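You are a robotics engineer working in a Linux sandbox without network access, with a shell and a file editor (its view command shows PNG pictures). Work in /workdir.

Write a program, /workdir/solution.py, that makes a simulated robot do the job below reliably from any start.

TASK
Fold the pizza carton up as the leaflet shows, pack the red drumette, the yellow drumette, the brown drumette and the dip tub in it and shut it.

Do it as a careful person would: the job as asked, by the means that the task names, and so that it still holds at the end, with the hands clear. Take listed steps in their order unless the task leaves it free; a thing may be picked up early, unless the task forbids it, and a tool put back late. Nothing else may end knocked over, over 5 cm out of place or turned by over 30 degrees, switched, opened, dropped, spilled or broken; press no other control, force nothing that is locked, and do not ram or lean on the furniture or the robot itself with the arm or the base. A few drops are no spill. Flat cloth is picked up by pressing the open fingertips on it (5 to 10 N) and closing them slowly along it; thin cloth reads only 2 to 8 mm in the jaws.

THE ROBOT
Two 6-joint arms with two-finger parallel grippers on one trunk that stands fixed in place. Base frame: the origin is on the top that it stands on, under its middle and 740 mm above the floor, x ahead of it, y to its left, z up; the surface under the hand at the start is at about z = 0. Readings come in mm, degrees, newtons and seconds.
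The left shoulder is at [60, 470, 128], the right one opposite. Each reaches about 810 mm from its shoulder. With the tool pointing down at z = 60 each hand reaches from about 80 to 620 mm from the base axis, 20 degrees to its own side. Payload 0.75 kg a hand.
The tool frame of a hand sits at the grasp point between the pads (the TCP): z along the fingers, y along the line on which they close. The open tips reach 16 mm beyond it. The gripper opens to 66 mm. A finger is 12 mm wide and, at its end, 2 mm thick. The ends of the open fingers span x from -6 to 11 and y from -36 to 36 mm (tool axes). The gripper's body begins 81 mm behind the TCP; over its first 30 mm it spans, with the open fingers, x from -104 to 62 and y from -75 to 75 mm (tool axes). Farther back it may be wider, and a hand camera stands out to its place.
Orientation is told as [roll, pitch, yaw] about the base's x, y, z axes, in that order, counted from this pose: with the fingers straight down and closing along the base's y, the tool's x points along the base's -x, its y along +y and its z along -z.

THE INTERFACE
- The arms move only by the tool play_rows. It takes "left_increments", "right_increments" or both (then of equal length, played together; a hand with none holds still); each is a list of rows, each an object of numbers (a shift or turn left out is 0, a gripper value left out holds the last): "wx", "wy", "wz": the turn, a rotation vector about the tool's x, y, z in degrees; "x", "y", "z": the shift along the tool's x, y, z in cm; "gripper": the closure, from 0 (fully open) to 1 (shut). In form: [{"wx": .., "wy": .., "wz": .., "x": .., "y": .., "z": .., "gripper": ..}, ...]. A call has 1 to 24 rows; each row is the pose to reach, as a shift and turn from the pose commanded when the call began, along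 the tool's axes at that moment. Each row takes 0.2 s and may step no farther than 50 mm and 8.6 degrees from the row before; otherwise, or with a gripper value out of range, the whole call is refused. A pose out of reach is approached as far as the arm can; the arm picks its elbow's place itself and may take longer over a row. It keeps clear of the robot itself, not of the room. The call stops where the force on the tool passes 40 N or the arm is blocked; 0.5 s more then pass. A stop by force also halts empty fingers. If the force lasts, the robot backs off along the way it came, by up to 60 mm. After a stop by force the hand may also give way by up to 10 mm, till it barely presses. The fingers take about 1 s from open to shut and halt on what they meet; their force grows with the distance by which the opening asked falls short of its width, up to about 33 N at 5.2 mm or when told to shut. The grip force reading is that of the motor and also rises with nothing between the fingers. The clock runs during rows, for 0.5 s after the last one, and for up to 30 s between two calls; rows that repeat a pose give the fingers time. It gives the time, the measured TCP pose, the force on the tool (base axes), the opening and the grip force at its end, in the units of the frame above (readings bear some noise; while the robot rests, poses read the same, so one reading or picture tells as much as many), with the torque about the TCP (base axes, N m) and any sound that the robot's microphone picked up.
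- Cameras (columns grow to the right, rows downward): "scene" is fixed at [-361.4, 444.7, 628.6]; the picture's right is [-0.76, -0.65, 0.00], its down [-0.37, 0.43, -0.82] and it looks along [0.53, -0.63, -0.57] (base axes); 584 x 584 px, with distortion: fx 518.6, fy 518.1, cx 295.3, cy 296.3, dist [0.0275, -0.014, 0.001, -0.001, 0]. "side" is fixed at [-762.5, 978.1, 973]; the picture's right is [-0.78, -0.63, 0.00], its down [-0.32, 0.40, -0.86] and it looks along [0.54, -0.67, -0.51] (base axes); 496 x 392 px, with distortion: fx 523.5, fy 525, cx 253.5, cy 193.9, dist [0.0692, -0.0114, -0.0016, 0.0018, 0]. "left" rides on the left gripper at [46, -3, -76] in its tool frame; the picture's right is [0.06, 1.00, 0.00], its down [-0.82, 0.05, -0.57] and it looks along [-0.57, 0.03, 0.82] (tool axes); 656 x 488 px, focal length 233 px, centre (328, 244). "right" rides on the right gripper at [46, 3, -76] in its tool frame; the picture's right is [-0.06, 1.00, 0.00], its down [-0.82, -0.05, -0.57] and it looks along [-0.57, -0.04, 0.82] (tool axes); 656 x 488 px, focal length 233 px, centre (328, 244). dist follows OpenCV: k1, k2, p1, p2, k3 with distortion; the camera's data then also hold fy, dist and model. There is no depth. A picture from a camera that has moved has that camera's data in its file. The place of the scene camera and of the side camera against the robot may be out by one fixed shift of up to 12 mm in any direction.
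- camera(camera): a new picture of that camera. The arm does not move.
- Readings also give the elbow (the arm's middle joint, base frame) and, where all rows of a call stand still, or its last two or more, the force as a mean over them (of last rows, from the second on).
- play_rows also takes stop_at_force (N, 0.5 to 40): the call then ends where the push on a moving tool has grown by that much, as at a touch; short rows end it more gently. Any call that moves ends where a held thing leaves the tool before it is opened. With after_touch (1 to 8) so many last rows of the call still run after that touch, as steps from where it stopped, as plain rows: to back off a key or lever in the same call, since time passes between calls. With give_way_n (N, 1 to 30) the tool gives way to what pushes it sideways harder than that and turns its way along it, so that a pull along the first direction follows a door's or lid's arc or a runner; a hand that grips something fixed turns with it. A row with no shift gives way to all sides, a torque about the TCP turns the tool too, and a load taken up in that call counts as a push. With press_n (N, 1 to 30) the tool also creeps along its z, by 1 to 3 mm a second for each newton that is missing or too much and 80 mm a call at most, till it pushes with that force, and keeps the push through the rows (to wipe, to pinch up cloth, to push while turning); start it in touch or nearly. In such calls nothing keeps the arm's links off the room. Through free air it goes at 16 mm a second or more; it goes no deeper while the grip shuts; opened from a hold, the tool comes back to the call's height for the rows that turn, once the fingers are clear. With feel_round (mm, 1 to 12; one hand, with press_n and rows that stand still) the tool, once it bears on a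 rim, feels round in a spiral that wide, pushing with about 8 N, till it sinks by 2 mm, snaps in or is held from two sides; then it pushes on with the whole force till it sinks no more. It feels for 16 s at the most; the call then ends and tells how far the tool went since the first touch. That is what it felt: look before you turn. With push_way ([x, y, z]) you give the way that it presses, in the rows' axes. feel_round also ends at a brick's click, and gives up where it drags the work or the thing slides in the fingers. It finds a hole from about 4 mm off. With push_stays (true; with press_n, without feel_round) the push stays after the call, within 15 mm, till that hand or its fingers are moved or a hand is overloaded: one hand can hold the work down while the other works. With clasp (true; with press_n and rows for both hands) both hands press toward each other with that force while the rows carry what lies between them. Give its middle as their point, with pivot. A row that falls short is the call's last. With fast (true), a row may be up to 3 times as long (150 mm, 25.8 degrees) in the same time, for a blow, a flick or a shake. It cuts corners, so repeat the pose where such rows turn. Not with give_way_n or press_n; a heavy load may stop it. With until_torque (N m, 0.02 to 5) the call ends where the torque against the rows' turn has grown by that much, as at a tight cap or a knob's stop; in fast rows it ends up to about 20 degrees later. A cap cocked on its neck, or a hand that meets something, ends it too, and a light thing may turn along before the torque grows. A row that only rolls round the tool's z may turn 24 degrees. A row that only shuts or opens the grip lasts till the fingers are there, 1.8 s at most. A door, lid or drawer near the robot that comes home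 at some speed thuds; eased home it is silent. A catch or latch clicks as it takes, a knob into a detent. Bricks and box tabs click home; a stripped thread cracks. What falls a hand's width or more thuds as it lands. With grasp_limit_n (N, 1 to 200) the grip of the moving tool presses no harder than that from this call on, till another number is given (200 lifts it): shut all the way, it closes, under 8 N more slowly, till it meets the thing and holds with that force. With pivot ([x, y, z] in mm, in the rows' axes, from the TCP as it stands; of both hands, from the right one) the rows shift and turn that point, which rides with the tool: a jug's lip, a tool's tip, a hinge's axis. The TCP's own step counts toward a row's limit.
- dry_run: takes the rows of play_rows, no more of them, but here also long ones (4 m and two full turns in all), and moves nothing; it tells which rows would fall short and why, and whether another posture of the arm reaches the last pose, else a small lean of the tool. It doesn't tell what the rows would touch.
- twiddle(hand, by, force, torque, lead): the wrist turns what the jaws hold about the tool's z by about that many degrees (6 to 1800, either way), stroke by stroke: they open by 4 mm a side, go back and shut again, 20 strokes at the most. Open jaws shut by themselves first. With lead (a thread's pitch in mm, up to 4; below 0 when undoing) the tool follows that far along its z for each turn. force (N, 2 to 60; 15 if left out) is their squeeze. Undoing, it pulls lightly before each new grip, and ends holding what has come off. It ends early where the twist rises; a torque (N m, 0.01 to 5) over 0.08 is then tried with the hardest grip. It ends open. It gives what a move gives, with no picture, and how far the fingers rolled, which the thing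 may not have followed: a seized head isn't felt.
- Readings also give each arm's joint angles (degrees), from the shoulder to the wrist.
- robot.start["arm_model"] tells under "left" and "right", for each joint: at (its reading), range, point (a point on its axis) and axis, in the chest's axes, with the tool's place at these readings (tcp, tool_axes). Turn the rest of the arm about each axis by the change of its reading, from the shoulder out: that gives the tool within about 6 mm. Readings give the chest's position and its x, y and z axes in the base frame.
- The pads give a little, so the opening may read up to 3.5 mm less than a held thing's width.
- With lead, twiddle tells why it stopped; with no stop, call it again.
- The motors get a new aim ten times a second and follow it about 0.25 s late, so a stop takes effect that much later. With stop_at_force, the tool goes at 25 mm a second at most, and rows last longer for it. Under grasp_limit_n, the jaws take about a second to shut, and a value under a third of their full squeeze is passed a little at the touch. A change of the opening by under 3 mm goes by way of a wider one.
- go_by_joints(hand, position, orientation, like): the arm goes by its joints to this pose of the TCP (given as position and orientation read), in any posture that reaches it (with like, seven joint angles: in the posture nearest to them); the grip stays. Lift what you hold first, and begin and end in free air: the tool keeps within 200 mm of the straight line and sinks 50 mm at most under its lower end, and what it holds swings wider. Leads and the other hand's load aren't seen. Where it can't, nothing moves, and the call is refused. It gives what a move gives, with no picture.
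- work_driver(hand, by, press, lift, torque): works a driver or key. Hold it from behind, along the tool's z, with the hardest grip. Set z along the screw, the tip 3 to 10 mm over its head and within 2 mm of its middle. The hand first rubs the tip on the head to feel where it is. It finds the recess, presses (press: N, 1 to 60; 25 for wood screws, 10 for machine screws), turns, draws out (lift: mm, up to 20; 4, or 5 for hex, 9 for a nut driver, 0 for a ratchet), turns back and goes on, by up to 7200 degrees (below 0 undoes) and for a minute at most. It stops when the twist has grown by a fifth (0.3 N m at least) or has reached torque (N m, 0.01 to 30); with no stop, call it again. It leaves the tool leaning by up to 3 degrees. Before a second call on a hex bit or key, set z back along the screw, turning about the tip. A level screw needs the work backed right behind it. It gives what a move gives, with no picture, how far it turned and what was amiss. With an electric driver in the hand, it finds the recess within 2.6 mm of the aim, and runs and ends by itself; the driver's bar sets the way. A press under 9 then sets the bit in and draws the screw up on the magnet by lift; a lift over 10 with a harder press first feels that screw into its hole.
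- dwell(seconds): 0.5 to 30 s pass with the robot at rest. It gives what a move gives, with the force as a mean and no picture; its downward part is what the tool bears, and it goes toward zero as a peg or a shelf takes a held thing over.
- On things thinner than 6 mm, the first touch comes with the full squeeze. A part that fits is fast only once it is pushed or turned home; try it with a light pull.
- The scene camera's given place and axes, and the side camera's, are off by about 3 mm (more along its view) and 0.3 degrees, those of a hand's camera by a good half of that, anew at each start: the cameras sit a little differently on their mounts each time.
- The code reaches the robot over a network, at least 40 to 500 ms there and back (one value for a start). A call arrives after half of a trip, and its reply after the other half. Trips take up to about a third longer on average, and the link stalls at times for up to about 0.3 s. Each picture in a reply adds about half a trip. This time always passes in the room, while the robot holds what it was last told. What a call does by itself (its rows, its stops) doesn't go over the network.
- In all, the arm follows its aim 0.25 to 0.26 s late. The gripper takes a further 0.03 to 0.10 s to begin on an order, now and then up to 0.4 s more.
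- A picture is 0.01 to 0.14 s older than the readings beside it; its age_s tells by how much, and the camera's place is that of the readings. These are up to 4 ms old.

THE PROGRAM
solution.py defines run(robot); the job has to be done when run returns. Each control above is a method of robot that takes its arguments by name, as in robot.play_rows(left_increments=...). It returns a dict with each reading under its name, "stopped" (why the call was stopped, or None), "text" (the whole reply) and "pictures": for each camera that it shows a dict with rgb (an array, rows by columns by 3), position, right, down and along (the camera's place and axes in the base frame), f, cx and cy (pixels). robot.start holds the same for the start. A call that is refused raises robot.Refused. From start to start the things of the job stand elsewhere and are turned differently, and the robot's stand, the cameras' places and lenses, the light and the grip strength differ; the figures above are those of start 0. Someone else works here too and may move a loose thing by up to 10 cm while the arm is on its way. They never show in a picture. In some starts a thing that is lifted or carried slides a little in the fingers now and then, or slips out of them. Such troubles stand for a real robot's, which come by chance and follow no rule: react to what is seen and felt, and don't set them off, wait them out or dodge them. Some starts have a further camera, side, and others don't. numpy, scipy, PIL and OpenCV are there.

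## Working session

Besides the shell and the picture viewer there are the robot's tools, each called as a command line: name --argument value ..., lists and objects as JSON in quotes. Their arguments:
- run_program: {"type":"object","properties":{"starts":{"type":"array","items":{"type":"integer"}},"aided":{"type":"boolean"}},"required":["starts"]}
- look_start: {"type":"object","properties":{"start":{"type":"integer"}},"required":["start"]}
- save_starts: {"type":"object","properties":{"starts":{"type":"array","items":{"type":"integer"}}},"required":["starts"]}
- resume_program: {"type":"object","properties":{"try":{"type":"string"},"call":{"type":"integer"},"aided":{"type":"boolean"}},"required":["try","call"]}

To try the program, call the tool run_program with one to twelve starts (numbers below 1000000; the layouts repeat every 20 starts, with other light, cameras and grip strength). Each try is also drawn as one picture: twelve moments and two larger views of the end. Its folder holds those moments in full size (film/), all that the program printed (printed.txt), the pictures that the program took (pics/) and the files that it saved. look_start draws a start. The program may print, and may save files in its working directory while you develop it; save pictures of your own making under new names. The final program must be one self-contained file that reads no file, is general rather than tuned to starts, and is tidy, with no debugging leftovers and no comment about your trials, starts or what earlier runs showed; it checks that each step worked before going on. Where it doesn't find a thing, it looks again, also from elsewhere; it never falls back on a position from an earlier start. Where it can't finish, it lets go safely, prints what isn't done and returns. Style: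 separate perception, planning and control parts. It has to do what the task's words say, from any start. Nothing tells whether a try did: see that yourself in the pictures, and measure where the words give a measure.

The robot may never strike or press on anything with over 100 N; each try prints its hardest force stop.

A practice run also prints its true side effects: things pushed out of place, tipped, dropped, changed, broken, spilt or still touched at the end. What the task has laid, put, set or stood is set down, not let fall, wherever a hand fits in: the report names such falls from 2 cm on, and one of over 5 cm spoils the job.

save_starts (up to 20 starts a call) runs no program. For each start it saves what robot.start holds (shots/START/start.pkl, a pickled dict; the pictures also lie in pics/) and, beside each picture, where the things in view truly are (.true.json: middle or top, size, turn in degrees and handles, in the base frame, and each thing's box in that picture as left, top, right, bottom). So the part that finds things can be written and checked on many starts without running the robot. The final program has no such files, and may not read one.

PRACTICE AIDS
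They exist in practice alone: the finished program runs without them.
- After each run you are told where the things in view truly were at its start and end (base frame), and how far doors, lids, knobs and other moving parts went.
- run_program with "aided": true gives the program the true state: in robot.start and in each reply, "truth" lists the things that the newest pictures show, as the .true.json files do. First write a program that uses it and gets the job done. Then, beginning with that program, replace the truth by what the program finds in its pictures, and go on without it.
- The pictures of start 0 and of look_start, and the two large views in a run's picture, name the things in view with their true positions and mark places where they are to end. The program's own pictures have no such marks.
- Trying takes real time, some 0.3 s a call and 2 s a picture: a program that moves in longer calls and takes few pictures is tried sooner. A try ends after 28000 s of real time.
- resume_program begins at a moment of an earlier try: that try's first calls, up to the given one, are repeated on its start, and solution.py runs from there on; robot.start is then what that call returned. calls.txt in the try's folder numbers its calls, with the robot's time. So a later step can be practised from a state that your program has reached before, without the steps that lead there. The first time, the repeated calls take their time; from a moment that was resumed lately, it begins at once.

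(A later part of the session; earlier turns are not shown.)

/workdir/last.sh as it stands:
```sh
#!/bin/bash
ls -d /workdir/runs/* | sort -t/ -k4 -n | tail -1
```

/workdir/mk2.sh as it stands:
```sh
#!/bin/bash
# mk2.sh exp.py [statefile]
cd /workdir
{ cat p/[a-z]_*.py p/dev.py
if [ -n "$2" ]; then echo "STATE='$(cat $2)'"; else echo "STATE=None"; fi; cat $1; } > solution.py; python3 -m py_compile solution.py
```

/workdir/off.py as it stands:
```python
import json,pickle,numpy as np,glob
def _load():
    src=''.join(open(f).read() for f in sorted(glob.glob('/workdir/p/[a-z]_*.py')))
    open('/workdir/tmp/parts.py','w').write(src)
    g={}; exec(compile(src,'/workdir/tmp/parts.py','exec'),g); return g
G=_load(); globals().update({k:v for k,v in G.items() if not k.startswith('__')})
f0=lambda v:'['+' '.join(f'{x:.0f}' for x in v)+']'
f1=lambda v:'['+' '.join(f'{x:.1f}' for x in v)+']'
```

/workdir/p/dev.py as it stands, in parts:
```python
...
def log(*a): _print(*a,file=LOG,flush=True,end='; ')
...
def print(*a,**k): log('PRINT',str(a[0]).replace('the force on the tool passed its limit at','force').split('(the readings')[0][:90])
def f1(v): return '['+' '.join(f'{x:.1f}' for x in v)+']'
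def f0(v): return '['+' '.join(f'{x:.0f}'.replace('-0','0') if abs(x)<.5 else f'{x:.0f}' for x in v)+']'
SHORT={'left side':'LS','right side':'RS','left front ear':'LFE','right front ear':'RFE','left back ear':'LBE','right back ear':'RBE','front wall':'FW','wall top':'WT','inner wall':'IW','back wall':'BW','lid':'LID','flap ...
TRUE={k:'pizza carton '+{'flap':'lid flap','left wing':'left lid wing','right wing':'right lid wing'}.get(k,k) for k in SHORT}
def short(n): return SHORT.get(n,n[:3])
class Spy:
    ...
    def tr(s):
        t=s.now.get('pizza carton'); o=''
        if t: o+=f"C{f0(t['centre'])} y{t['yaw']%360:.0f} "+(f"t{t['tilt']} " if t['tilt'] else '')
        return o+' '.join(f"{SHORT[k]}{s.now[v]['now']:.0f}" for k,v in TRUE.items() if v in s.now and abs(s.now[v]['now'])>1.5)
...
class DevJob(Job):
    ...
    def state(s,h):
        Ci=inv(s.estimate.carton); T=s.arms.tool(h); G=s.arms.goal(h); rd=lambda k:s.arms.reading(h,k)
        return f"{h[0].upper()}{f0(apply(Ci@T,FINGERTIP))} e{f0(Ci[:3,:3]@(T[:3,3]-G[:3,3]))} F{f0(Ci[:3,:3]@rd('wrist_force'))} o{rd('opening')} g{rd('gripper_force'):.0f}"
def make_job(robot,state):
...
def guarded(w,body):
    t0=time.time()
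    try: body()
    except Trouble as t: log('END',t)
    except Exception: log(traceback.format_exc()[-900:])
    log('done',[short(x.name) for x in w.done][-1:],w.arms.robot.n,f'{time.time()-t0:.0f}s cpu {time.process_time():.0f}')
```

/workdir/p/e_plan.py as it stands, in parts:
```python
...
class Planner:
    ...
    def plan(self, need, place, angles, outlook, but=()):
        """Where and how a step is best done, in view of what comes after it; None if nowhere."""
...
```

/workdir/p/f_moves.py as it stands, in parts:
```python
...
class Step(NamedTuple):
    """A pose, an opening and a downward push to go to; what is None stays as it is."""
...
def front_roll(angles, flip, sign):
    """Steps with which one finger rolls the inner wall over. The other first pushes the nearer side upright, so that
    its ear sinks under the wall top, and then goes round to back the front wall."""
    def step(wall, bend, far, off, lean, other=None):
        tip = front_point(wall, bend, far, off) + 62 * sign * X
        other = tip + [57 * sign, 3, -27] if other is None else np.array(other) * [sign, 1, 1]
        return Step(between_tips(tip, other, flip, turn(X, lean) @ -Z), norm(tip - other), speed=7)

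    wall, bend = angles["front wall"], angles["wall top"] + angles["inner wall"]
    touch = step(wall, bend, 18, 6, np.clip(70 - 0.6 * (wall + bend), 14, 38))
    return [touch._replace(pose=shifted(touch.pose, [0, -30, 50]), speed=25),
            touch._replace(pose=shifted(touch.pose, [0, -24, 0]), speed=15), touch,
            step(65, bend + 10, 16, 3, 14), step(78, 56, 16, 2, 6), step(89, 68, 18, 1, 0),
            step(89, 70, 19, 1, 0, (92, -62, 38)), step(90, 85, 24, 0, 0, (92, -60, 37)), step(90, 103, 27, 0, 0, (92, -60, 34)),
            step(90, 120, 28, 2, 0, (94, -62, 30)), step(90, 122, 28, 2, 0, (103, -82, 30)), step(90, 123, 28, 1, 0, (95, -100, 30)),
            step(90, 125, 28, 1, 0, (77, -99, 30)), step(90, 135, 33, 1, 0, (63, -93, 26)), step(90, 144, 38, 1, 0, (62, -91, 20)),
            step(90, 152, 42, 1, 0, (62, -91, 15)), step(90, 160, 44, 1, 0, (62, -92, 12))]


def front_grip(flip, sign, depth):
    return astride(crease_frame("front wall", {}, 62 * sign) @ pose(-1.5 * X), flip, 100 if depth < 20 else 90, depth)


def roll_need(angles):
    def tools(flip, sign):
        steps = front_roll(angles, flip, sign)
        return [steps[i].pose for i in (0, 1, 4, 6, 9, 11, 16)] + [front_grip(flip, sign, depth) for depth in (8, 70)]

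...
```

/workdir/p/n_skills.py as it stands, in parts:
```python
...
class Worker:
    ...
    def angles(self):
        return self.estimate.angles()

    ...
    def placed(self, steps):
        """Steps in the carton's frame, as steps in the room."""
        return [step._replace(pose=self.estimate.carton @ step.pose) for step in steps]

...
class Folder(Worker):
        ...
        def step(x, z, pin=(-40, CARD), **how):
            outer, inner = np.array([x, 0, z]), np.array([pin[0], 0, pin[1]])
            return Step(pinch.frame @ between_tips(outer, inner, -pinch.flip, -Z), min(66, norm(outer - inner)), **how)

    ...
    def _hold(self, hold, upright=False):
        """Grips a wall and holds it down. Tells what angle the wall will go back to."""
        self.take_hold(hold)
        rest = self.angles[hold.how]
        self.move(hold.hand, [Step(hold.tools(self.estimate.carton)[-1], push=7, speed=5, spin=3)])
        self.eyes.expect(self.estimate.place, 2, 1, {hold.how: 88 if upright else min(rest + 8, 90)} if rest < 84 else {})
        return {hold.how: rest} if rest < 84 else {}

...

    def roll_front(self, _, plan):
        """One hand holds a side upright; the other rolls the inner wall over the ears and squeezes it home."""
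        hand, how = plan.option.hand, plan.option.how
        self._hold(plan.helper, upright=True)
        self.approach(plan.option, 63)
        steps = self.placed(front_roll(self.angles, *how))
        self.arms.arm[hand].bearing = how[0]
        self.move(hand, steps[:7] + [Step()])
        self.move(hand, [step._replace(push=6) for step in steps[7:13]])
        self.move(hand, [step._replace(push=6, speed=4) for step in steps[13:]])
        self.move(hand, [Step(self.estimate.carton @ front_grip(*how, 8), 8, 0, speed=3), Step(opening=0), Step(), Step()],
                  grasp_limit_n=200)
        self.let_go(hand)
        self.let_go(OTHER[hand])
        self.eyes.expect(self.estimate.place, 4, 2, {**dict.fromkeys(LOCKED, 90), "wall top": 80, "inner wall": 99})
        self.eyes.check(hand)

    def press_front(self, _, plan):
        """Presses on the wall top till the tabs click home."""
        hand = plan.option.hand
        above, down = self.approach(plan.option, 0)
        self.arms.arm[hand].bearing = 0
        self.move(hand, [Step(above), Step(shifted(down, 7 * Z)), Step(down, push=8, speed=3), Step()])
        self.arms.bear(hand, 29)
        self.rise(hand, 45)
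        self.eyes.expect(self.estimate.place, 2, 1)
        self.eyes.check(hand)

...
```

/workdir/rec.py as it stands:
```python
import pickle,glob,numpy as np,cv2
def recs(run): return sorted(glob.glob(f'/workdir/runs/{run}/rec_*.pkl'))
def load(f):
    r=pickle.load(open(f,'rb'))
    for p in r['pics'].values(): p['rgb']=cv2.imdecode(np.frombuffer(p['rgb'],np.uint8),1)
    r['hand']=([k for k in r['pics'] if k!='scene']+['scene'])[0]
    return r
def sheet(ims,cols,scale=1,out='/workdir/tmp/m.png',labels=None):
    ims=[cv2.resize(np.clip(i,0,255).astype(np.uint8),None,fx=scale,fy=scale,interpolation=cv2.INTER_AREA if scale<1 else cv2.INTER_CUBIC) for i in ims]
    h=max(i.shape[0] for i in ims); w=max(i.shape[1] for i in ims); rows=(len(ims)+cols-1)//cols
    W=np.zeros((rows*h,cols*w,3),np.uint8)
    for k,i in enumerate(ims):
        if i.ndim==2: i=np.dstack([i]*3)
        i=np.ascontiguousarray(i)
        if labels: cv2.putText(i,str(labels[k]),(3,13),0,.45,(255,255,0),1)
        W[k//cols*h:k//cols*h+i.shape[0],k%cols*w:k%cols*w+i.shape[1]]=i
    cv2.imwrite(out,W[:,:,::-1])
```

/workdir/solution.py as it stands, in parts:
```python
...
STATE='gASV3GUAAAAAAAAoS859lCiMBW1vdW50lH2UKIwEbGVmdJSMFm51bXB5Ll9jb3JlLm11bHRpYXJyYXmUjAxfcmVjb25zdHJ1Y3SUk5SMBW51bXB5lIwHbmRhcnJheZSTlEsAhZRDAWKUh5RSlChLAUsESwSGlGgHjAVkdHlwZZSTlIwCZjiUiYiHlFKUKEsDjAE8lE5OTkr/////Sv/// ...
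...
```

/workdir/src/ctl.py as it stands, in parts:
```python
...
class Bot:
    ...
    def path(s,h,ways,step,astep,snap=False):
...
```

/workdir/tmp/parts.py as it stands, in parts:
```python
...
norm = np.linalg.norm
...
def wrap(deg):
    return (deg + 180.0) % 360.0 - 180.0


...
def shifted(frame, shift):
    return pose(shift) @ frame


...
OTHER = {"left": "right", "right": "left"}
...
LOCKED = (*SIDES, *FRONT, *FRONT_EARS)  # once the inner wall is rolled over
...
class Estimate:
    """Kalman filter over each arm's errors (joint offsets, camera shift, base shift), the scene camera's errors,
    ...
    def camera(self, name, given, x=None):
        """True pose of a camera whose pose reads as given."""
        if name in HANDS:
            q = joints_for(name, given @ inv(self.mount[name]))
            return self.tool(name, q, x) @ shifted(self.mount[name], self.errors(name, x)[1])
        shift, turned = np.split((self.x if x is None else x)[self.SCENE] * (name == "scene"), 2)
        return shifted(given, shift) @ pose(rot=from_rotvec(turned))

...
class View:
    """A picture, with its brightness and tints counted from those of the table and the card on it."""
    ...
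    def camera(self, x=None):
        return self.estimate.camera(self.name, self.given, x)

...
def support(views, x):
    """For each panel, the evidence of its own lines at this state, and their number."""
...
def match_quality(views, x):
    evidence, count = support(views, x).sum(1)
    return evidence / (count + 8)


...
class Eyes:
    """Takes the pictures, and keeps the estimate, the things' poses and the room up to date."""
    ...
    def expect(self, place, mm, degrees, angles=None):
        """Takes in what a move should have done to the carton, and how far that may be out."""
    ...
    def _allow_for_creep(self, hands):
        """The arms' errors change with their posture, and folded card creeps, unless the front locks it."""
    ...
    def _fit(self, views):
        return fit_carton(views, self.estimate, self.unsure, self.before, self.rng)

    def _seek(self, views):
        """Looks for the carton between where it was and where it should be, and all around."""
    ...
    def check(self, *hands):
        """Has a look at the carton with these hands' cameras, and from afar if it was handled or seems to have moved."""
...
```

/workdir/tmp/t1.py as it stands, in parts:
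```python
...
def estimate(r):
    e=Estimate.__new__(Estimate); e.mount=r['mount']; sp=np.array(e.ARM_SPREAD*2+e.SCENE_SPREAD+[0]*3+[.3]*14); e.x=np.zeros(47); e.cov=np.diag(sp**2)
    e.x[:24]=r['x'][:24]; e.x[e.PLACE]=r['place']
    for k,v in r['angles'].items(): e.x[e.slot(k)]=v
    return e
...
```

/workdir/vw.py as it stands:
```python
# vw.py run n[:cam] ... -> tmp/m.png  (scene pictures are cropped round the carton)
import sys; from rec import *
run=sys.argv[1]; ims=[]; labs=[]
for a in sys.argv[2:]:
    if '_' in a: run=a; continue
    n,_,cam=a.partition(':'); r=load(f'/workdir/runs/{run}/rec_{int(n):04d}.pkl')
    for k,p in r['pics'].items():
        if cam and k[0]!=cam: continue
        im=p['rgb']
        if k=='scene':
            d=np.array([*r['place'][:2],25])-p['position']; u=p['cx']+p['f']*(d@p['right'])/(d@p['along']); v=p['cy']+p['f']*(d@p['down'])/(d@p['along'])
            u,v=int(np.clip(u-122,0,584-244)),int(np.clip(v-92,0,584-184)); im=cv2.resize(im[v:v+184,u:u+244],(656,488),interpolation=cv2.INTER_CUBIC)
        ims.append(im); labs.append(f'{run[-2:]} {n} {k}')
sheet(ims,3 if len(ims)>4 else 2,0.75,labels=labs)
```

resume_program --try "086_start42" --call 206 --aided true

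```text
start 42: the program ran to its end; ended at 467 s after 21 calls; force stops 0; side effects: none; picture: runs/089_start42/film.png
truly, at the start (base frame, mm): pizza carton middle [94.0, -240.0, 2.0], turned -162.0 degrees; red drumette middle [275.0, 386.0, 18.0], turned -31.0 degrees; pizza carton inside top [95.0, -241.0, 3.0], turned -162.0 degrees; yellow drumette middle [246.0, 331.0, 19.0], turned 151.0 degrees; brown drumette middle [219.0, 276.0, 18.0], turned -23.0 degrees; dip tub middle [238.0, 18.0, 17.0], turned -55.0 degrees; pizza carton left lid wing middle [261.0, -417.0, 2.0], turned to 0.0 degrees (shut 90.0, open 0.0); oblong dish middle [247.0, 331.0, 6.0], turned -27.0 degrees; pizza carton lid flap middle [190.0, -542.0, 2.0], turned to 0.0 degrees (shut 90.0, open 0.0); pizza carton left back ear middle [238.0, -310.0, 2.0], turned to 0.0 degrees (shut 90.0, open 0.0); pizza carton lid middle [160.0, -446.0, 2.0], turned to 0.0 degrees (shut 90.0, open 0.0); leaflet middle [452.0, -141.0, 133.0], turned -93.0 degrees; pizza carton back wall middle [128.0, -345.0, 2.0], turned to -0.0 degrees (shut 90.0, open 0.0); pizza carton left side middle [205.0, -205.0, 2.0], turned to 0.0 degrees (shut 90.0, open 0.0)
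truly, at the end (base frame, mm): pizza carton middle [207.0, -99.0, 2.0], turned 141.0 degrees; red drumette middle [275.0, 386.0, 18.0], turned -31.0 degrees; pizza carton inside top [206.0, -100.0, 3.0], turned 141.0 degrees; yellow drumette middle [246.0, 331.0, 19.0], turned 151.0 degrees; brown drumette middle [219.0, 276.0, 18.0], turned -23.0 degrees; dip tub middle [418.0, 180.0, 17.0], turned -55.0 degrees; pizza carton right front ear middle [212.0, 5.0, 26.0], turned to 89.6 degrees (shut 90.0, open 0.0); pizza carton left side middle [278.0, -157.0, 26.0], turned to 91.1 degrees (shut 90.0, open 0.0); pizza carton wall top middle [260.0, -34.0, 50.0], turned to 79.2 degrees (shut 90.0, open 0.0); pizza carton inner wall middle [258.0, -37.0, 27.0], turned to 99.7 degrees (shut 90.0, open 0.0); pizza carton front wall middle [262.0, -32.0, 26.0], turned to 89.5 degrees (shut 90.0, open 0.0); pizza carton right side middle [136.0, -40.0, 26.0], turned to 88.8 degrees (shut 90.0, open 0.0); pizza carton left front ear middle [308.0, -74.0, 25.0], turned to 89.6 degrees (shut 90.0, open 0.0); pizza carton left back ear middle [208.0, -242.0, 25.0], turned to -0.6 degrees (shut 90.0, open 0.0); leaflet middle [452.0, -141.0, 133.0], turned -93.0 degrees; pizza carton back wall middle [137.0, -184.0, 2.0], turned to -0.0 degrees (shut 90.0, open 0.0)
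truly, parts that move: pizza carton left lid wing turns from 90 (shut) to 0 (open) degrees: 0 at the start, 0 to 0 on the way, 0 at the end; pizza carton lid flap turns from 90 (shut) to 0 (open) degrees: 0 at the start, 0 to 0 on the way, 0 at the end; pizza carton left back ear turns from 90 (shut) to 0 (open) degrees: 0 at the start, -0.6 to 0 on the way, -0.6 at the end; pizza carton lid turns from 90 (shut) to 0 (open) degrees: 0 at the start, 0 to 0 on the way, 0 at the end; pizza carton back wall turns from 90 (shut) to 0 (open) degrees: -0 at the start, -0 to 0.1 on the way, -0 at the end; pizza carton left side turns from 90 (shut) to 0 (open) degrees: 0 at the start, 0 to 91.5 on the way, 91.1 at the end; pizza carton left front ear turns from 90 (shut) to 0 (open) degrees: 87.2 at the start, 87.2 to 92.1 on the way, 89.6 at the end; pizza carton right front ear turns from 90 (shut) to 0 (open) degrees: 68.4 at the start, 68.4 to 107.8 on the way, 89.6 at the end
```

```bash
cd /workdir; cat $(./last.sh)/log.txt | tr ';' '\n'
```

```text
209 L[77 -54 57] e[0 -1 5] F[2 1 4] o41.7 g3 p0 | C[207_-102 y142 RS92 RFE90 FW90 WT52 IW10
 211 L[63 -77 14] e[1 0 0] F[5 -2 4] o26.6 g2 p4 | C[207_-97 y140 RS90 RFE90 FW89 WT98 IW60
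 212 L[63 -79 13] e[1 4 1] F[4 -3 6] o24.6 g16 p5 | C[207_-96 y140 RS89 RFE90 FW90 WT86 IW74
 213 L[63 -81 13] e[1 2 1] F[2 -1 9] o19.6 g13 p5 | C[207_-97 y140 RS89 RFE92 FW91 WT75 IW93
 216 L[62 -83 13] e[0 0 0] F[5 -5 5] o14.7 g4 p5 | C[207_-98 y140 RS88 RFE90 FW90 WT70 IW106
 217 L[62 -83 12] e[0 0 0] F[2 -1 9] o10.8 g12 p5 | C[207_-99 y141 RS88 RFE90 FW90 WT71 IW109
 218 L[62 -83 12] e[0 0 0] F[3 -3 9] o10.4 g28 p5 | C[207_-99 y141 RS88 RFE90 FW90 WT71 IW109
 219 L[62 -83 12] e[0 0 0] F[-2 0 20] o10.3 g28 p16 | C[207_-99 y141 RS88 RFE90 FW90 WT71 IW109
 220 L[62 -83 12] e[0 0 0] F[-2 1 17] o10.9 g20 p16 | C[207_-99 y141 RS88 RFE90 FW90 WT72 IW108
 221 L[62 -83 12] e[0 0 0] F[-3 1 16] o10.9 g14 p16 | C[207_-99 y141 RS88 RFE90 FW90 WT74 IW107
 222 L[62 -83 12] e[0 0 0] F[-3 1 14] o11.2 g10 p16 | C[207_-99 y141 RS89 RFE90 FW90 WT77 IW104
 223 L[63 -84 9] e[1 0 -3] F[-2 1 11] o11.2 g8 p16 | C[207_-99 y141 RS89 RFE90 FW90 WT79 IW102
 224 L[63 -84 7] e[1 0 -6] F[-4 2 8] o12.0 g5 p16 | C[207_-99 y141 RS89 RFE90 FW90 WT79 IW101
 ! 225 click, click
 225 L[63 -83 7] e[1 0 -5] F[2 -2 0] o19.7 g0 p0 | C[207_-99 y141 RS89 RFE90 FW90 WT79 IW100
 226 L[62 -75 62] e[0 -1 -1] F[1 0 -3] o25.9 g0 p0 | C[207_-99 y141 RS89 RFE90 FW90 WT79 IW100
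 227 R[-92 -1 79] e[-2 0 2] F[-1 0 -2] o26.0 g0 p0 | C[207_-99 y141 RS89 RFE90 FW90 WT79 IW100
 done ['FW'] 227 80s cpu 6
 
```

```bash
cd /workdir; python3 - <<'E'
p='p/f_moves.py'; s=open(p).read()
i=s.index('''    wall, bend = angles["front wall"], angles["wall top"] + angles["inner wall"]
    touch'''); j=s.index('def front_grip')
s=s[:i]+'''    wall, bend = angles["front wall"], angles["wall top"] + angles["inner wall"]
    far = np.interp(bend, (50, 90), (30, -6))  # an inner wall that is far over already is met at its crease
    touch = step(wall, bend, far, 6, np.clip(70 - 0.6 * (wall + bend), 14, 38))
    return [touch._replace(pose=shifted(touch.pose, [0, -30, 50]), speed=25),
            touch._replace(pose=shifted(touch.pose, [0, -24, 0]), speed=15), touch,
            step(65, bend + 10, far, 3, 14), step(78, max(56, bend), far / 2 + 17, 2, 6), step(89, max(72, bend), 33, 1, 0),
            step(89, max(74, bend), 33, 1, 0, (92, -56, 38)), step(90, max(88, bend), 34, 0, 0, (92, -56, 37)),
            step(90, 104, 35, 0, 0, (92, -56, 34)), step(90, 120, 35, 2, 0, (94, -60, 30)), step(90, 122, 35, 2, 0, (103, -82, 30)),
            step(90, 123, 35, 1, 0, (95, -100, 30)), step(90, 125, 35, 1, 0, (77, -99, 30)), step(90, 135, 37, 1, 0, (63, -93, 26)),
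            step(90, 144, 39, 1, 0, (62, -91, 20)), step(90, 152, 41, 1, 0, (62, -91, 16)), step(90, 160, 41, 1, 0, (62, -92, 15))]


'''+s[j:]
s=s.replace("for depth in (8, 70)]","for depth in (11, 70)]")
open(p,'w').write(s)
p='p/n_skills.py'; s=open(p).read()
i=s.index("        steps = self.placed(front_roll(self.angles, *how))"); j=s.index("    def press_front")
s=s[:i]+'''        before = {panel: self.angles[panel] for panel in LOCKED} | let_go
        self._roll_over(hand, how)
        self.let_go(hand)
        self.let_go(OTHER[hand])
        rolled = {**dict.fromkeys(LOCKED, 90), "wall top": 80, "inner wall": 99}
        sprung = {**before, "wall top": 40, "inner wall": 58}
        self.eyes.expect(self.estimate.place, 4, 2, rolled, [] if self.arms.clicks else [sprung, before])
        self.eyes.check(hand)

'''+s[j:]
s=s.replace('''    def roll_front(self, _, plan):
        """One hand holds a side upright; the other rolls the inner wall over the ears and squeezes it home."""
        hand, how = plan.option.hand, plan.option.how
        self._hold(plan.helper, upright=True)
''','''    def _roll_over(self, hand, how):
        """Rolls the inner wall over and squeezes it. As the squeeze eases, the fingers drag its tabs into their slots."""
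        steps = self.placed(front_roll(self.angles, *how))
        self.arms.arm[hand].bearing = how[0]
        self.move(hand, steps[:7] + [Step()])
        self.move(hand, [step._replace(push=5) for step in steps[7:13]] + [step._replace(speed=4) for step in steps[13:]])
        self.move(hand, [Step(self.estimate.carton @ front_grip(*how, 11), 8, speed=3), Step(opening=0), Step(), Step()], grasp_limit_n=200)
        self.arms.arm[hand].bearing = 0
        for squeeze in (18, 10, 7, 4):
            self.move(hand, [Step(push=16), Step(), Step()], grasp_limit_n=squeeze)
        self.move(hand, [Step(opening=20), Step(push=0)])

    def roll_front(self, _, plan):
        """One hand holds a side upright while the other rolls the inner wall over the ears."""
        hand, how = plan.option.hand, plan.option.how
        let_go = self._hold(plan.helper, upright=True)
''')
open(p,'w').write(s)
E
cat > exp/r1.py <<'E'
def run(robot):
    w=make_job(robot,STATE); hand,how='left',(1,1)
    def body():
        w.arms.robot.camera(camera='scene')
        log(w.arms.robot.tr(),w.state('right'),'est',f0(w.estimate.place))
        mv=w.move
        def move(h,steps,**k):
            for i in range(0,len(steps),4):
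                mv(h,steps[i:i+4],**k); log(w.state(h),w.state('right'),*[x for x in w.arms.robot.tr().replace(' -','_-').split() if x.startswith(('FW','WT','IW','RS','C','y'))])
        w.move=move
        w._roll_over(hand,how); w.let_go(hand); w.let_go('right')
    guarded(w,body)
E
./mk2.sh exp/r1.py runs/086_start50/state_214.txt
```

```text
(no output)
```

resume_program --try "086_start50" --call 214 --aided true

```text
start 50: the program ran to its end; ended at 504 s after 14 calls; force stops 0; side effects: none; picture: runs/090_start50/film.png
truly, at the start (base frame, mm): pizza carton middle [72.0, -200.0, 2.0], turned 150.0 degrees; red drumette middle [313.0, 183.0, 18.0], turned -7.0 degrees; pizza carton inside top [71.0, -202.0, 3.0], turned 150.0 degrees; yellow drumette middle [308.0, 120.0, 19.0], turned 175.0 degrees; brown drumette middle [305.0, 59.0, 18.0], turned 1.0 degrees; dip tub middle [361.0, -101.0, 17.0], turned 12.0 degrees; oblong dish middle [309.0, 121.0, 6.0], turned -3.0 degrees; pizza carton inner wall middle [156.0, -58.0, 2.0], turned to -0.0 degrees (shut 90.0, open 0.0); leaflet middle [547.0, -188.0, 133.0], turned -91.0 degrees; pizza carton left front ear middle [229.0, -162.0, 2.0], turned to -0.0 degrees (shut 90.0, open 0.0); pizza carton wall top middle [142.0, -81.0, 2.0], turned to -0.0 degrees (shut 90.0, open 0.0); pizza carton left side middle [172.0, -259.0, 2.0], turned to 0.0 degrees (shut 90.0, open 0.0); pizza carton front wall middle [128.0, -105.0, 2.0], turned to -0.0 degrees (shut 90.0, open 0.0); pizza carton left back ear middle [116.0, -354.0, 2.0], turned to 0.0 degrees (shut 90.0, open 0.0); pizza carton right front ear middle [30.0, -45.0, 2.0], turned to -0.0 degrees (shut 90.0,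 open 0.0); pizza carton back wall middle [16.0, -296.0, 2.0], turned to -0.0 degrees (shut 90.0, open 0.0)
truly, at the end (base frame, mm): pizza carton middle [194.0, -134.0, 2.0], turned 142.0 degrees; red drumette middle [313.0, 183.0, 18.0], turned -7.0 degrees; pizza carton inside top [193.0, -136.0, 3.0], turned 142.0 degrees; yellow drumette middle [308.0, 120.0, 19.0], turned 175.0 degrees; brown drumette middle [305.0, 59.0, 18.0], turned 1.0 degrees; dip tub middle [481.0, 122.0, 17.0], turned -18.0 degrees; pizza carton right front ear middle [159.0, -15.0, 37.0], turned to 110.9 degrees (shut 90.0, open 0.0); pizza carton left side middle [266.0, -190.0, 26.0], turned to 90.4 degrees (shut 90.0, open 0.0); pizza carton wall top middle [245.0, -68.0, 50.0], turned to 80.8 degrees (shut 90.0, open 0.0); pizza carton inner wall middle [243.0, -71.0, 27.0], turned to 98.3 degrees (shut 90.0, open 0.0); pizza carton front wall middle [247.0, -66.0, 26.0], turned to 89.4 degrees (shut 90.0, open 0.0); pizza carton left front ear middle [294.0, -107.0, 25.0], turned to 89.6 degrees (shut 90.0, open 0.0); pizza carton right side middle [105.0, -65.0, 13.0], turned to 27.0 degrees (shut 90.0, open 0.0); pizza carton left back ear middle [199.0, -278.0, 26.0], turned to -0.6 degrees (shut 90.0, open 0.0); pizza carton back wall middle [126.0, -222.0, 2.0], turned to -0.0 degrees (shut 90.0, open 0.0); pizza carton right back ear middle [37.0, -152.0, 12.0], turned to -0.4 degrees (shut 90.0, open 0.0)
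truly, parts that move: pizza carton inner wall turns from 90 (shut) to 0 (open) degrees: -0 at the start, -0 to 109.4 on the way, 98.3 at the end; pizza carton left front ear turns from 90 (shut) to 0 (open) degrees: -0 at the start, -0.3 to 112.5 on the way, 89.6 at the end; pizza carton wall top turns from 90 (shut) to 0 (open) degrees: -0 at the start, -0.2 to 99.1 on the way, 80.8 at the end; pizza carton left side turns from 90 (shut) to 0 (open) degrees: 0 at the start, 0 to 132.4 on the way, 90.4 at the end; pizza carton front wall turns from 90 (shut) to 0 (open) degrees: -0 at the start, -0 to 96.1 on the way, 89.4 at the end; pizza carton left back ear turns from 90 (shut) to 0 (open) degrees: 0 at the start, -0.6 to 0.4 on the way, -0.6 at the end; pizza carton right front ear turns from 90 (shut) to 0 (open) degrees: -0 at the start, -0.1 to 157.3 on the way, 110.9 at the end; pizza carton back wall turns from 90 (shut) to 0 (open) degrees: -0 at the start, -0.3 to 1.1 on the way, -0 at the end
```

```bash
cd /workdir; cat $(./last.sh)/log.txt | tr ';' '\n'
```

```text
C[194 -133 2] y141 LS90 RS9 LFE87 RFE45 FW44 WT9 IW13 R[-93 2 25] e[0 1 -1] F[1 -1 -1] o2.1 g25 est [190 -130 142]
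 L[92 -109 66] e[1 -2 -2] F[4 -4 -1] o63.2 g0 R[-93 2 26] e[0 0 0] F[0 -1 -1] o2.0 g24 C[194_-134 y143 RS7 FW67 WT10 IW14
 L[76 -53 60] e[-1 1 8] F[0 0 6] o41.9 g1 R[-94 2 26] e[0 1 0] F[-2 2 0] o2.8 g25 C[190_-142 y147 RS39 FW90 WT27 IW27
 L[81 -64 34] e[-1 1 1] F[2 0 5] o54.3 g3 R[-91 2 26] e[2 1 0] F[1 0 -1] o1.7 g25 C[190_-136 y144 RS31 FW90 WT99 IW28
 L[65 -71 18] e[2 2 -1] F[0 2 6] o35.3 g2 R[-91 2 26] e[2 1 0] F[1 0 -1] o1.7 g25 C[194_-132 y141 RS27 FW90 WT99 IW42
 L[64 -75 11] e[2 2 -3] F[4 -2 2] o29.0 g2 R[-92 2 26] e[1 1 0] F[2 -2 -1] o1.7 g25 C[194_-132 y141 RS26 FW90 WT99 IW57
 L[63 -82 12] e[1 1 0] F[6 -4 4] o11.2 g22 R[-93 2 26] e[0 1 0] F[0 0 -1] o1.7 g25 C[194_-135 y142 RS27 FW91 WT71 IW109
 L[64 -82 11] e[2 1 -1] F[0 0 15] o11.5 g16 R[-93 2 26] e[0 1 0] F[0 0 -3] o1.7 g25 C[194_-135 y142 RS27 FW90 WT76 IW104
 ! 223 click, click
 L[64 -82 10] e[2 1 -2] F[0 0 14] o11.7 g11 R[-93 2 26] e[0 1 0] F[0 1 -2] o1.7 g25 C[194_-135 y142 RS27 FW90 WT80 IW100
 L[64 -82 6] e[2 1 -6] F[-2 0 12] o12.4 g7 R[-93 2 26] e[0 1 0] F[0 0 -3] o1.7 g25 C[194_-134 y142 RS27 FW90 WT81 IW100
 L[64 -83 6] e[2 1 -7] F[-1 1 14] o12.5 g5 R[-93 2 26] e[0 1 0] F[0 0 -1] o1.7 g24 C[194_-134 y142 RS27 FW90 WT81 IW100
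 L[64 -85 7] e[2 -2 -5] F[3 -3 2] o20.0 g0 R[-93 2 26] e[0 1 0] F[1 1 -1] o1.7 g25 C[194_-135 y142 RS27 FW90 WT81 IW100
 L[61 -74 64] e[-1 0 0] F[1 -1 -3] o26.4 g0 R[-93 2 26] e[0 1 0] F[0 0 0] o1.7 g25 C[194_-135 y142 RS27 FW89 WT81 IW98
 R[-92 2 75] e[0 0 -3] F[0 0 -4] o25.9 g0 R[-92 2 75] e[0 0 -3] F[0 0 -4] o25.9 g0 C[194_-134 y142 RS27 FW89 WT81 IW98
 done ['FW'] 228 64s cpu 6
 
```

```bash
cd /workdir && cat > rp.py <<'E'
# replay helper for new-format records
from off import *
from rec import load,recs,sheet
import time
SH={'left side':'LS','right side':'RS','left front ear':'LFE','right front ear':'RFE','left back ear':'LBE','right back ear':'RBE','front wall':'FW','wall top':'WT','inner wall':'IW','back wall':'BW','lid':'LID','flap':'FL','left wing':'LW','right wing':'RW'}
def eyes_for(r):
    est=Estimate.__new__(Estimate); est.mount=r['mount']
    if r['pre']: est.x,est.cov=r['pre'][0].copy(),r['pre'][1].copy()
    else: est.x=r['x'].copy(); est.cov=np.eye(len(est.x))
    class R:
        start={'pictures':{}}
        def camera(s,camera): 
            if camera not in r['pics']: raise KeyError(camera)
            return {'pictures':r['pics']}
    class Rm:
        def set(*a): pass
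    e=Eyes(R(),est,Rm())
    if r['pre']: e.before,e.unsure,e.handled=r['pre'][2],set(r['pre'][3]),r['pre'][4]
    e.things=dict(r['seen']); e.views=[View(k,p,est) for k,p in r['pics'].items()]
    return e
def R_(run,n): return load(f'/workdir/runs/{run}/rec_{n:04d}.pkl')
def say(est,r,x=None):
    x=est.x if x is None else x; d=x[est.PLACE]-r['place']; d[2]=wrap(d[2])
    return f0(d)+' '+' '.join(f"{SH[k]}{a:.0f}"+(f"({r['angles'][k]:.0f})" if k in r['angles'] and abs(r['angles'][k]-a)>6 else '') for k,a in est.angles(x).items() if abs(a)>5 or abs(r['angles'].get(k,0))>5)
E
cat > tmp/t.py <<'E'
import sys; sys.path.insert(0,'/workdir')
from rp import *
for run in ('086_start45','086_start47','086_start49','086_start48'):
    o=[]
    for f in recs(run):
        r=load(f)
        if r['what']!='check': continue
        e=eyes_for(r); e.estimate.x=r['x']; o.append(f"{r['n']}:"+'/'.join(f"{match_quality([v],r['x']):.1f}" for v in e.views))
    print(run,*o[:48])
r=R_('086_start47',51); e=eyes_for(r); e._allow_for_creep(['right']); t=time.time(); b=e._fit(e.views); print(b[0],say(e.estimate,r,b[1]),time.time()-t); b=e._seek(e.views); print(b[0],say(e.estimate,r,b[1]),time.time()-t)
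E
OMP_NUM_THREADS=1 python3 tmp/t.py
```

```text
086_start45 5:1.6 7:1.6 9:1.6 13:1.7 15:1.7 17:1.6 32:1.4 45:1.2/1.5 47:1.4 57:1.4/1.4 59:1.5 69:1.5/1.3 71:1.5 79:1.5/1.5 82:1.6 87:1.5/1.6 90:1.5 103:1.3/1.4 105:1.4 115:1.4/1.5 117:1.4 127:1.2/1.5 129:1.3 138:1.4/1.5 140:1.4 145:1.4/1.4 147:1.4 152:1.4/1.4 160:1.5/1.5/1.4 164:1.5 169:1.5/1.3 174:1.5/1.4 177:1.4 182:1.3/1.5 185:1.4 190:1.4/1.4 195:1.4/1.3 198:1.6 203:1.6/1.4 212:1.5/1.3 216:1.4 221:1.2/1.4 223:1.4 228:1.3/1.4 237:0.9/1.0 241:1.0/1.3 244:1.3 252:1.2/1.3
086_start47 9:1.4 11:1.5 13:1.6 17:1.6 19:1.8 21:1.6 45:1.5 51:0.6/1.6 55:0.5/1.4 71:0.3/1.4 74:0.5/1.4 82:0.3/1.4 85:0.4/1.5 93:0.3/1.5 96:0.4/1.4 103:0.3/1.6 106:0.5/1.5 113:0.4/1.6 116:0.4/1.5 123:0.4/1.6 126:0.5/1.6 142:0.4/1.6 145:0.5/1.6 162:0.3/1.6 165:0.4/1.6 183:0.5/1.6 186:0.4/1.7 203:0.5/1.6 206:0.5/1.6 222:0.4/1.6 225:0.5/1.6 241:0.4/1.7
086_start49 5:1.5 7:1.7 9:1.8 13:1.6 15:1.7 17:1.7 33:1.5 45:1.3/1.3 47:1.3 58:1.2/1.3 60:1.4 69:1.5/1.4 71:1.4 81:1.3/1.4 84:1.5 91:1.6/1.5 93:1.4 99:1.4/1.5 101:1.6 108:1.5/1.6 111:1.2 116:1.3/1.5 119:1.6 129:1.5/1.4 131:1.4 141:1.5/1.3 143:1.5 153:1.4/1.4 155:1.5 162:1.4/1.5 165:1.4 170:1.4/1.5 175:1.3/1.5 178:1.5 183:1.5/1.4 187:1.4 192:1.1/1.5 197:1.2/1.5 201:1.3 206:1.3/1.6 215:1.3/1.5 219:1.3 224:1.2/1.4 226:1.2 232:1.4/1.4 241:1.0/1.6 245:1.1 247:1.4
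086_start48 7:0.9/1.4 10:1.2 13:1.4 17:1.7 19:1.7 21:1.6 38:1.3/1.5 63:1.4 68:1.5/1.4 71:1.3 81:1.5/1.5 83:1.3 90:1.2/1.6 92:1.4 106:1.4/1.6 108:1.5 119:1.2/1.5 121:1.4 131:1.2/1.5 133:1.3 140:1.3/1.4 142:1.4 147:1.3/1.6 149:1.4 161:1.2/1.4 163:1.3 175:1.4/1.4 177:1.4 187:1.4/1.4 189:1.5 196:1.4/1.5 199:1.5 204:1.0/1.4 209:1.5/1.5 213:1.4 218:1.4/1.4 223:1.2/1.5 226:1.4 231:1.4/1.5 240:1.4/1.3 243:1.3 248:1.4/1.4 251:1.4 256:1.2/1.6 270:1.6/1.4/1.5 275:1.4 278:1.4 281:1.4
1.4191366115967132 [45 -9 1]  0.9556195735931396
1.6918703017614887 [1 3 -0]  23.565773487091064
```

```bash
cd /workdir && ls runs/086_start47/pics | head -30 | tr '\n' ' '; cat > tmp/t.py <<'E'
import sys; sys.path.insert(0,'/workdir')
from rp import *
good=[];bad=[]
for run in sorted(glob.glob('runs/086_*')):
    for f in recs(run[5:])[::2]:
        r=load(f)
        if r['what']!='check' or 'pizza carton' not in r['live']: continue
        e=eyes_for(r); e.estimate.x=r['x']; d=r['x'][30:33]-r['place']
        w=min((lambda s:(s[0]+12)/(s[1]+8))(support([v],r['x']).sum(1)) for v in e.views)
        wrong=norm(d[:2])>20 or max(abs(e.estimate.angles()[k]-r['angles'].get(k,0)) for k in ('front wall','left side','right side'))>20
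        (bad if wrong else good).append((round(w,2),run[-2:],r['n']))
print(len(good),sorted(good)[:12]); print(len(bad),sorted(bad)[-12:])
E
OMP_NUM_THREADS=1 python3 tmp/t.py; python3 - <<'E'
import sys; sys.path.insert(0,'/workdir')
from rec import *
fs=sorted(glob.glob('/workdir/runs/086_start47/pics/*.png'))[:12]
fs=sorted(glob.glob('/workdir/runs/086_start47/pics/*.png'),key=lambda f:int(f.split('/')[-1].split('_')[0]))[:12]
sheet([cv2.imread(f)[:,:,::-1] for f in fs],4,.5,labels=[f.split('/')[-1] for f in fs])
E
```

```text
000_left.json 000_left.png 000_right.json 000_right.png 000_scene.json 000_scene.png 000_side.json 000_side.png 007_left.json 007_left.png 008_scene.json 008_scene.png 013_right.json 013_right.png 016_right.json 016_right.png 019_right.json 019_right.png 025_left.json 025_left.png 027_left.json 027_left.png 030_left.json 030_left.png 032_scene.json 032_scene.png 035_right.json 035_right.png 036_scene.json 036_scene.png 208 [(np.float64(0.96), '45', 686), (np.float64(1.12), '49', 627), (np.float64(1.21), '50', 55), (np.float64(1.24), '52', 33), (np.float64(1.28), '46', 89), (np.float64(1.29), '46', 74), (np.float64(1.34), '45', 241), (np.float64(1.35), '46', 61), (np.float64(1.36), '42', 46), (np.float64(1.36), '45', 270), (np.float64(1.36), '45', 280), (np.float64(1.37), '50', 90)]
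28 [(np.float64(0.69), '48', 334), (np.float64(0.69), '50', 244), (np.float64(0.71), '47', 183), (np.float64(0.71), '47', 203), (np.float64(0.73), '50', 231), (np.float64(0.8), '48', 314), (np.float64(0.86), '50', 223), (np.float64(1.02), '47', 51), (np.float64(1.03), '50', 268), (np.float64(1.04), '48', 307), (np.float64(1.2), '48', 321), (np.float64(1.45), '42', 215)]
```

View /workdir/tmp/m.png

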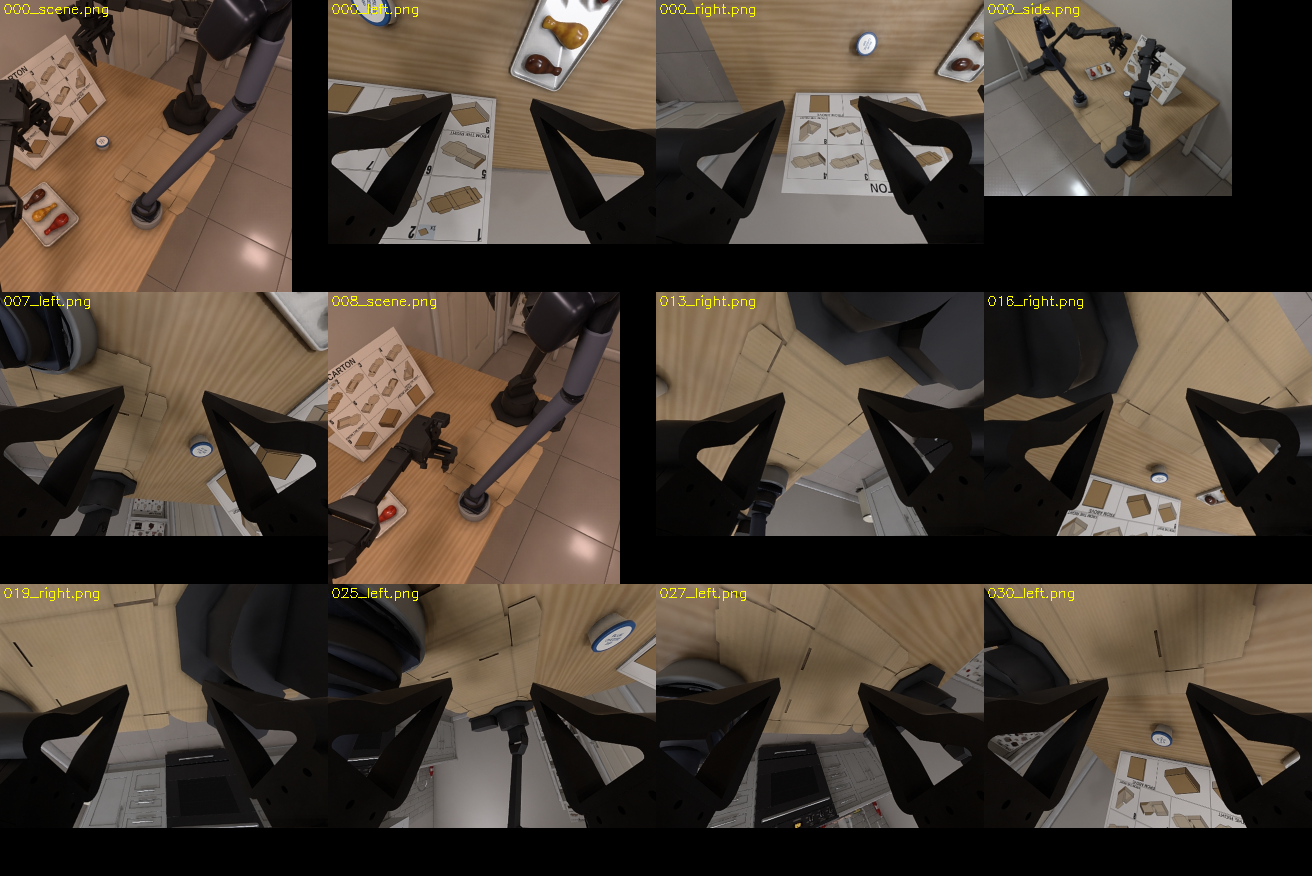

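save_starts --starts '[47,101,102,103,104,105,106,107,108,109,110,111,112,113,114,115,116,117,118,119]'

```text
shots/47: start.pkl, pics/000_scene.true.json, pics/000_right.true.json, pics/000_left.true.json, pics/000_side.true.json
shots/101: start.pkl, pics/000_scene.true.json, pics/000_right.true.json, pics/000_left.true.json, pics/000_side.true.json
shots/102: start.pkl, pics/000_scene.true.json, pics/000_right.true.json, pics/000_left.true.json, pics/000_side.true.json
shots/103: start.pkl, pics/000_scene.true.json, pics/000_right.true.json, pics/000_left.true.json, pics/000_side.true.json
shots/104: start.pkl, pics/000_scene.true.json, pics/000_right.true.json, pics/000_left.true.json, pics/000_side.true.json
shots/105: start.pkl, pics/000_scene.true.json, pics/000_right.true.json, pics/000_left.true.json, pics/000_side.true.json
shots/106: start.pkl, pics/000_scene.true.json, pics/000_right.true.json, pics/000_left.true.json, pics/000_side.true.json
shots/107: start.pkl, pics/000_scene.true.json, pics/000_right.true.json, pics/000_left.true.json, pics/000_side.true.json
shots/108: start.pkl, pics/000_scene.true.json, pics/000_right.true.json, pics/000_left.true.json, pics/000_side.true.json
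shots/109: start.pkl, pics/000_scene.true.json, pics/000_right.true.json, pics/000_left.true.json, pics/000_side.true.json
shots/110: start.pkl, pics/000_scene.true.json, pics/000_right.true.json, pics/000_left.true.json, pics/000_side.true.json
shots/111: start.pkl, pics/000_scene.true.json, pics/000_right.true.json, pics/000_left.true.json, pics/000_side.true.json
shots/112: start.pkl, pics/000_scene.true.json, pics/000_right.true.json, pics/000_left.true.json, pics/000_side.true.json
shots/113: start.pkl, pics/000_scene.true.json, pics/000_right.true.json, pics/000_left.true.json, pics/000_side.true.json
shots/114: start.pkl, pics/000_scene.true.json, pics/000_right.true.json, pics/000_left.true.json, pics/000_side.true.json
shots/115: start.pkl, pics/000_scene.true.json, pics/000_right.true.json, pics/000_left.true.json, pics/000_side.true.json
shots/116: start.pkl, pics/000_scene.true.json, pics/000_right.true.json, pics/000_left.true.json, pics/000_side.true.json
shots/117: start.pkl, pics/000_scene.true.json, pics/000_right.true.json, pics/000_left.true.json, pics/000_side.true.json
shots/118: start.pkl, pics/000_scene.true.json, pics/000_right.true.json, pics/000_left.true.json, pics/000_side.true.json
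shots/119: start.pkl, pics/000_scene.true.json, pics/000_right.true.json, pics/000_left.true.json, pics/000_side.true.json
```

```bash
cd /workdir; cat dv.py | head -20; cat > tmp/t.py <<'E'
import sys; sys.path.insert(0,'/workdir')
from off import *
import dv,os
def ref(v):
    red, green, blue = np.moveaxis(np.log(cv2.GaussianBlur(v.picture["rgb"].astype(np.float32), (0, 0), 0.6) + 3), 2, 0)
    tints = np.dstack([(red + green + blue) / 3, red - blue, red - green]); old=(tints-np.dstack([v.light,v.warmth,v.redness]))[0,0]
    s=tints[v.on_table][::31]; s=s[s[:,0]>np.percentile(s[:,0],90)-.8]
    w=np.percentile(s[:,1],75); s=s[np.abs(s[:,1]-w)<.15]
    return old,np.median(s,0)
for i in sorted(map(int,os.listdir('shots'))):
    st=dv.start(i); e=Estimate(st); o=[]
    for k,p in st['pictures'].items():
        a,b=ref(View(k,p,e)); o.append(f'{k[:2]} {b[0]:.1f} {b[1]:.2f} {b[2]:.2f}'+(' !'+f'{a[0]:.1f} {a[1]:.2f}' if abs(a[1]-b[1])>.04 or abs(a[0]-b[0])>.15 else ''))
    if '!' in str(o) or i%8==0: print(i,' | '.join(o))
E
OMP_NUM_THREADS=1 python3 tmp/t.py
```

```text
import json,pickle,glob,numpy as np,cv2
def truth(i):
    th={}
    for f in glob.glob(f'/workdir/shots/{i}/pics/*.true.json'):
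        for t in json.load(open(f))['things']: th[t['name']]=t
    return th
def start(i): return pickle.load(open(f'/workdir/shots/{i}/start.pkl','rb'))
def loadpic(f):
    p=json.load(open(f[:-4]+'.json')); p={k:(np.array(v) if isinstance(v,list) else v) for k,v in p.items()}
    p['rgb']=cv2.imread(f)[:,:,::-1].copy(); return p
def proj(p,P):
    P=np.asarray(P,float); d=P-p['position']
    z=d@p['along']; x=d@p['right']/z; y=d@p['down']/z
    if 'dist' in p:
        k1,k2,p1,p2,k3=p['dist']; r2=x*x+y*y; k=1+k1*r2+k2*r2*r2+k3*r2**3
        x,y=x*k+2*p1*x*y+p2*(r2+2*x*x), y*k+p1*(r2+2*y*y)+2*p2*x*y
    return np.stack([p['f']*x+p['cx'],p.get('fy',p['f'])*y+p['cy']],-1)
def rect(p,c,yaw,xr,yr,s,z=3):
    xs=np.arange(xr[0],xr[1],1/s); ys=np.arange(yr[1],yr[0],-1/s)
    X,Y=np.meshgrid(xs,ys); a=np.radians(yaw)
0 sc 4.7 0.43 0.20 | ri 4.8 0.42 0.21 | le 4.9 0.40 0.18 | si 4.8 0.43 0.20
8 sc 4.9 0.27 0.09 | ri 4.8 0.32 0.12 | le 5.0 0.33 0.13 | si 4.9 0.33 0.12
16 sc 4.9 0.38 0.19 | ri 4.8 0.45 0.22 | le 4.9 0.43 0.21 | si 4.9 0.38 0.18
47 sc 4.7 0.76 0.35 !4.9 0.33 | ri 4.8 0.44 0.18 | le 4.7 0.47 0.19 | si 4.7 0.41 0.15
102 sc 4.8 0.41 0.19 | ri 4.8 0.49 0.21 !4.8 0.45 | le 4.8 0.47 0.19 | si 4.7 0.44 0.18
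104 sc 4.6 0.52 0.22 | ri 4.5 0.49 0.21 | le 4.2 0.51 0.22 !4.2 0.47 | si 4.8 0.42 0.18
107 sc 4.7 0.54 0.21 | ri 4.5 0.64 0.28 !4.7 0.54 | le 4.6 0.62 0.28 !4.7 0.55 | si 4.7 0.54 0.22
112 sc 4.7 0.51 0.23 | ri 4.7 0.47 0.21 | le 4.8 0.50 0.24 | si 4.8 0.43 0.19
```

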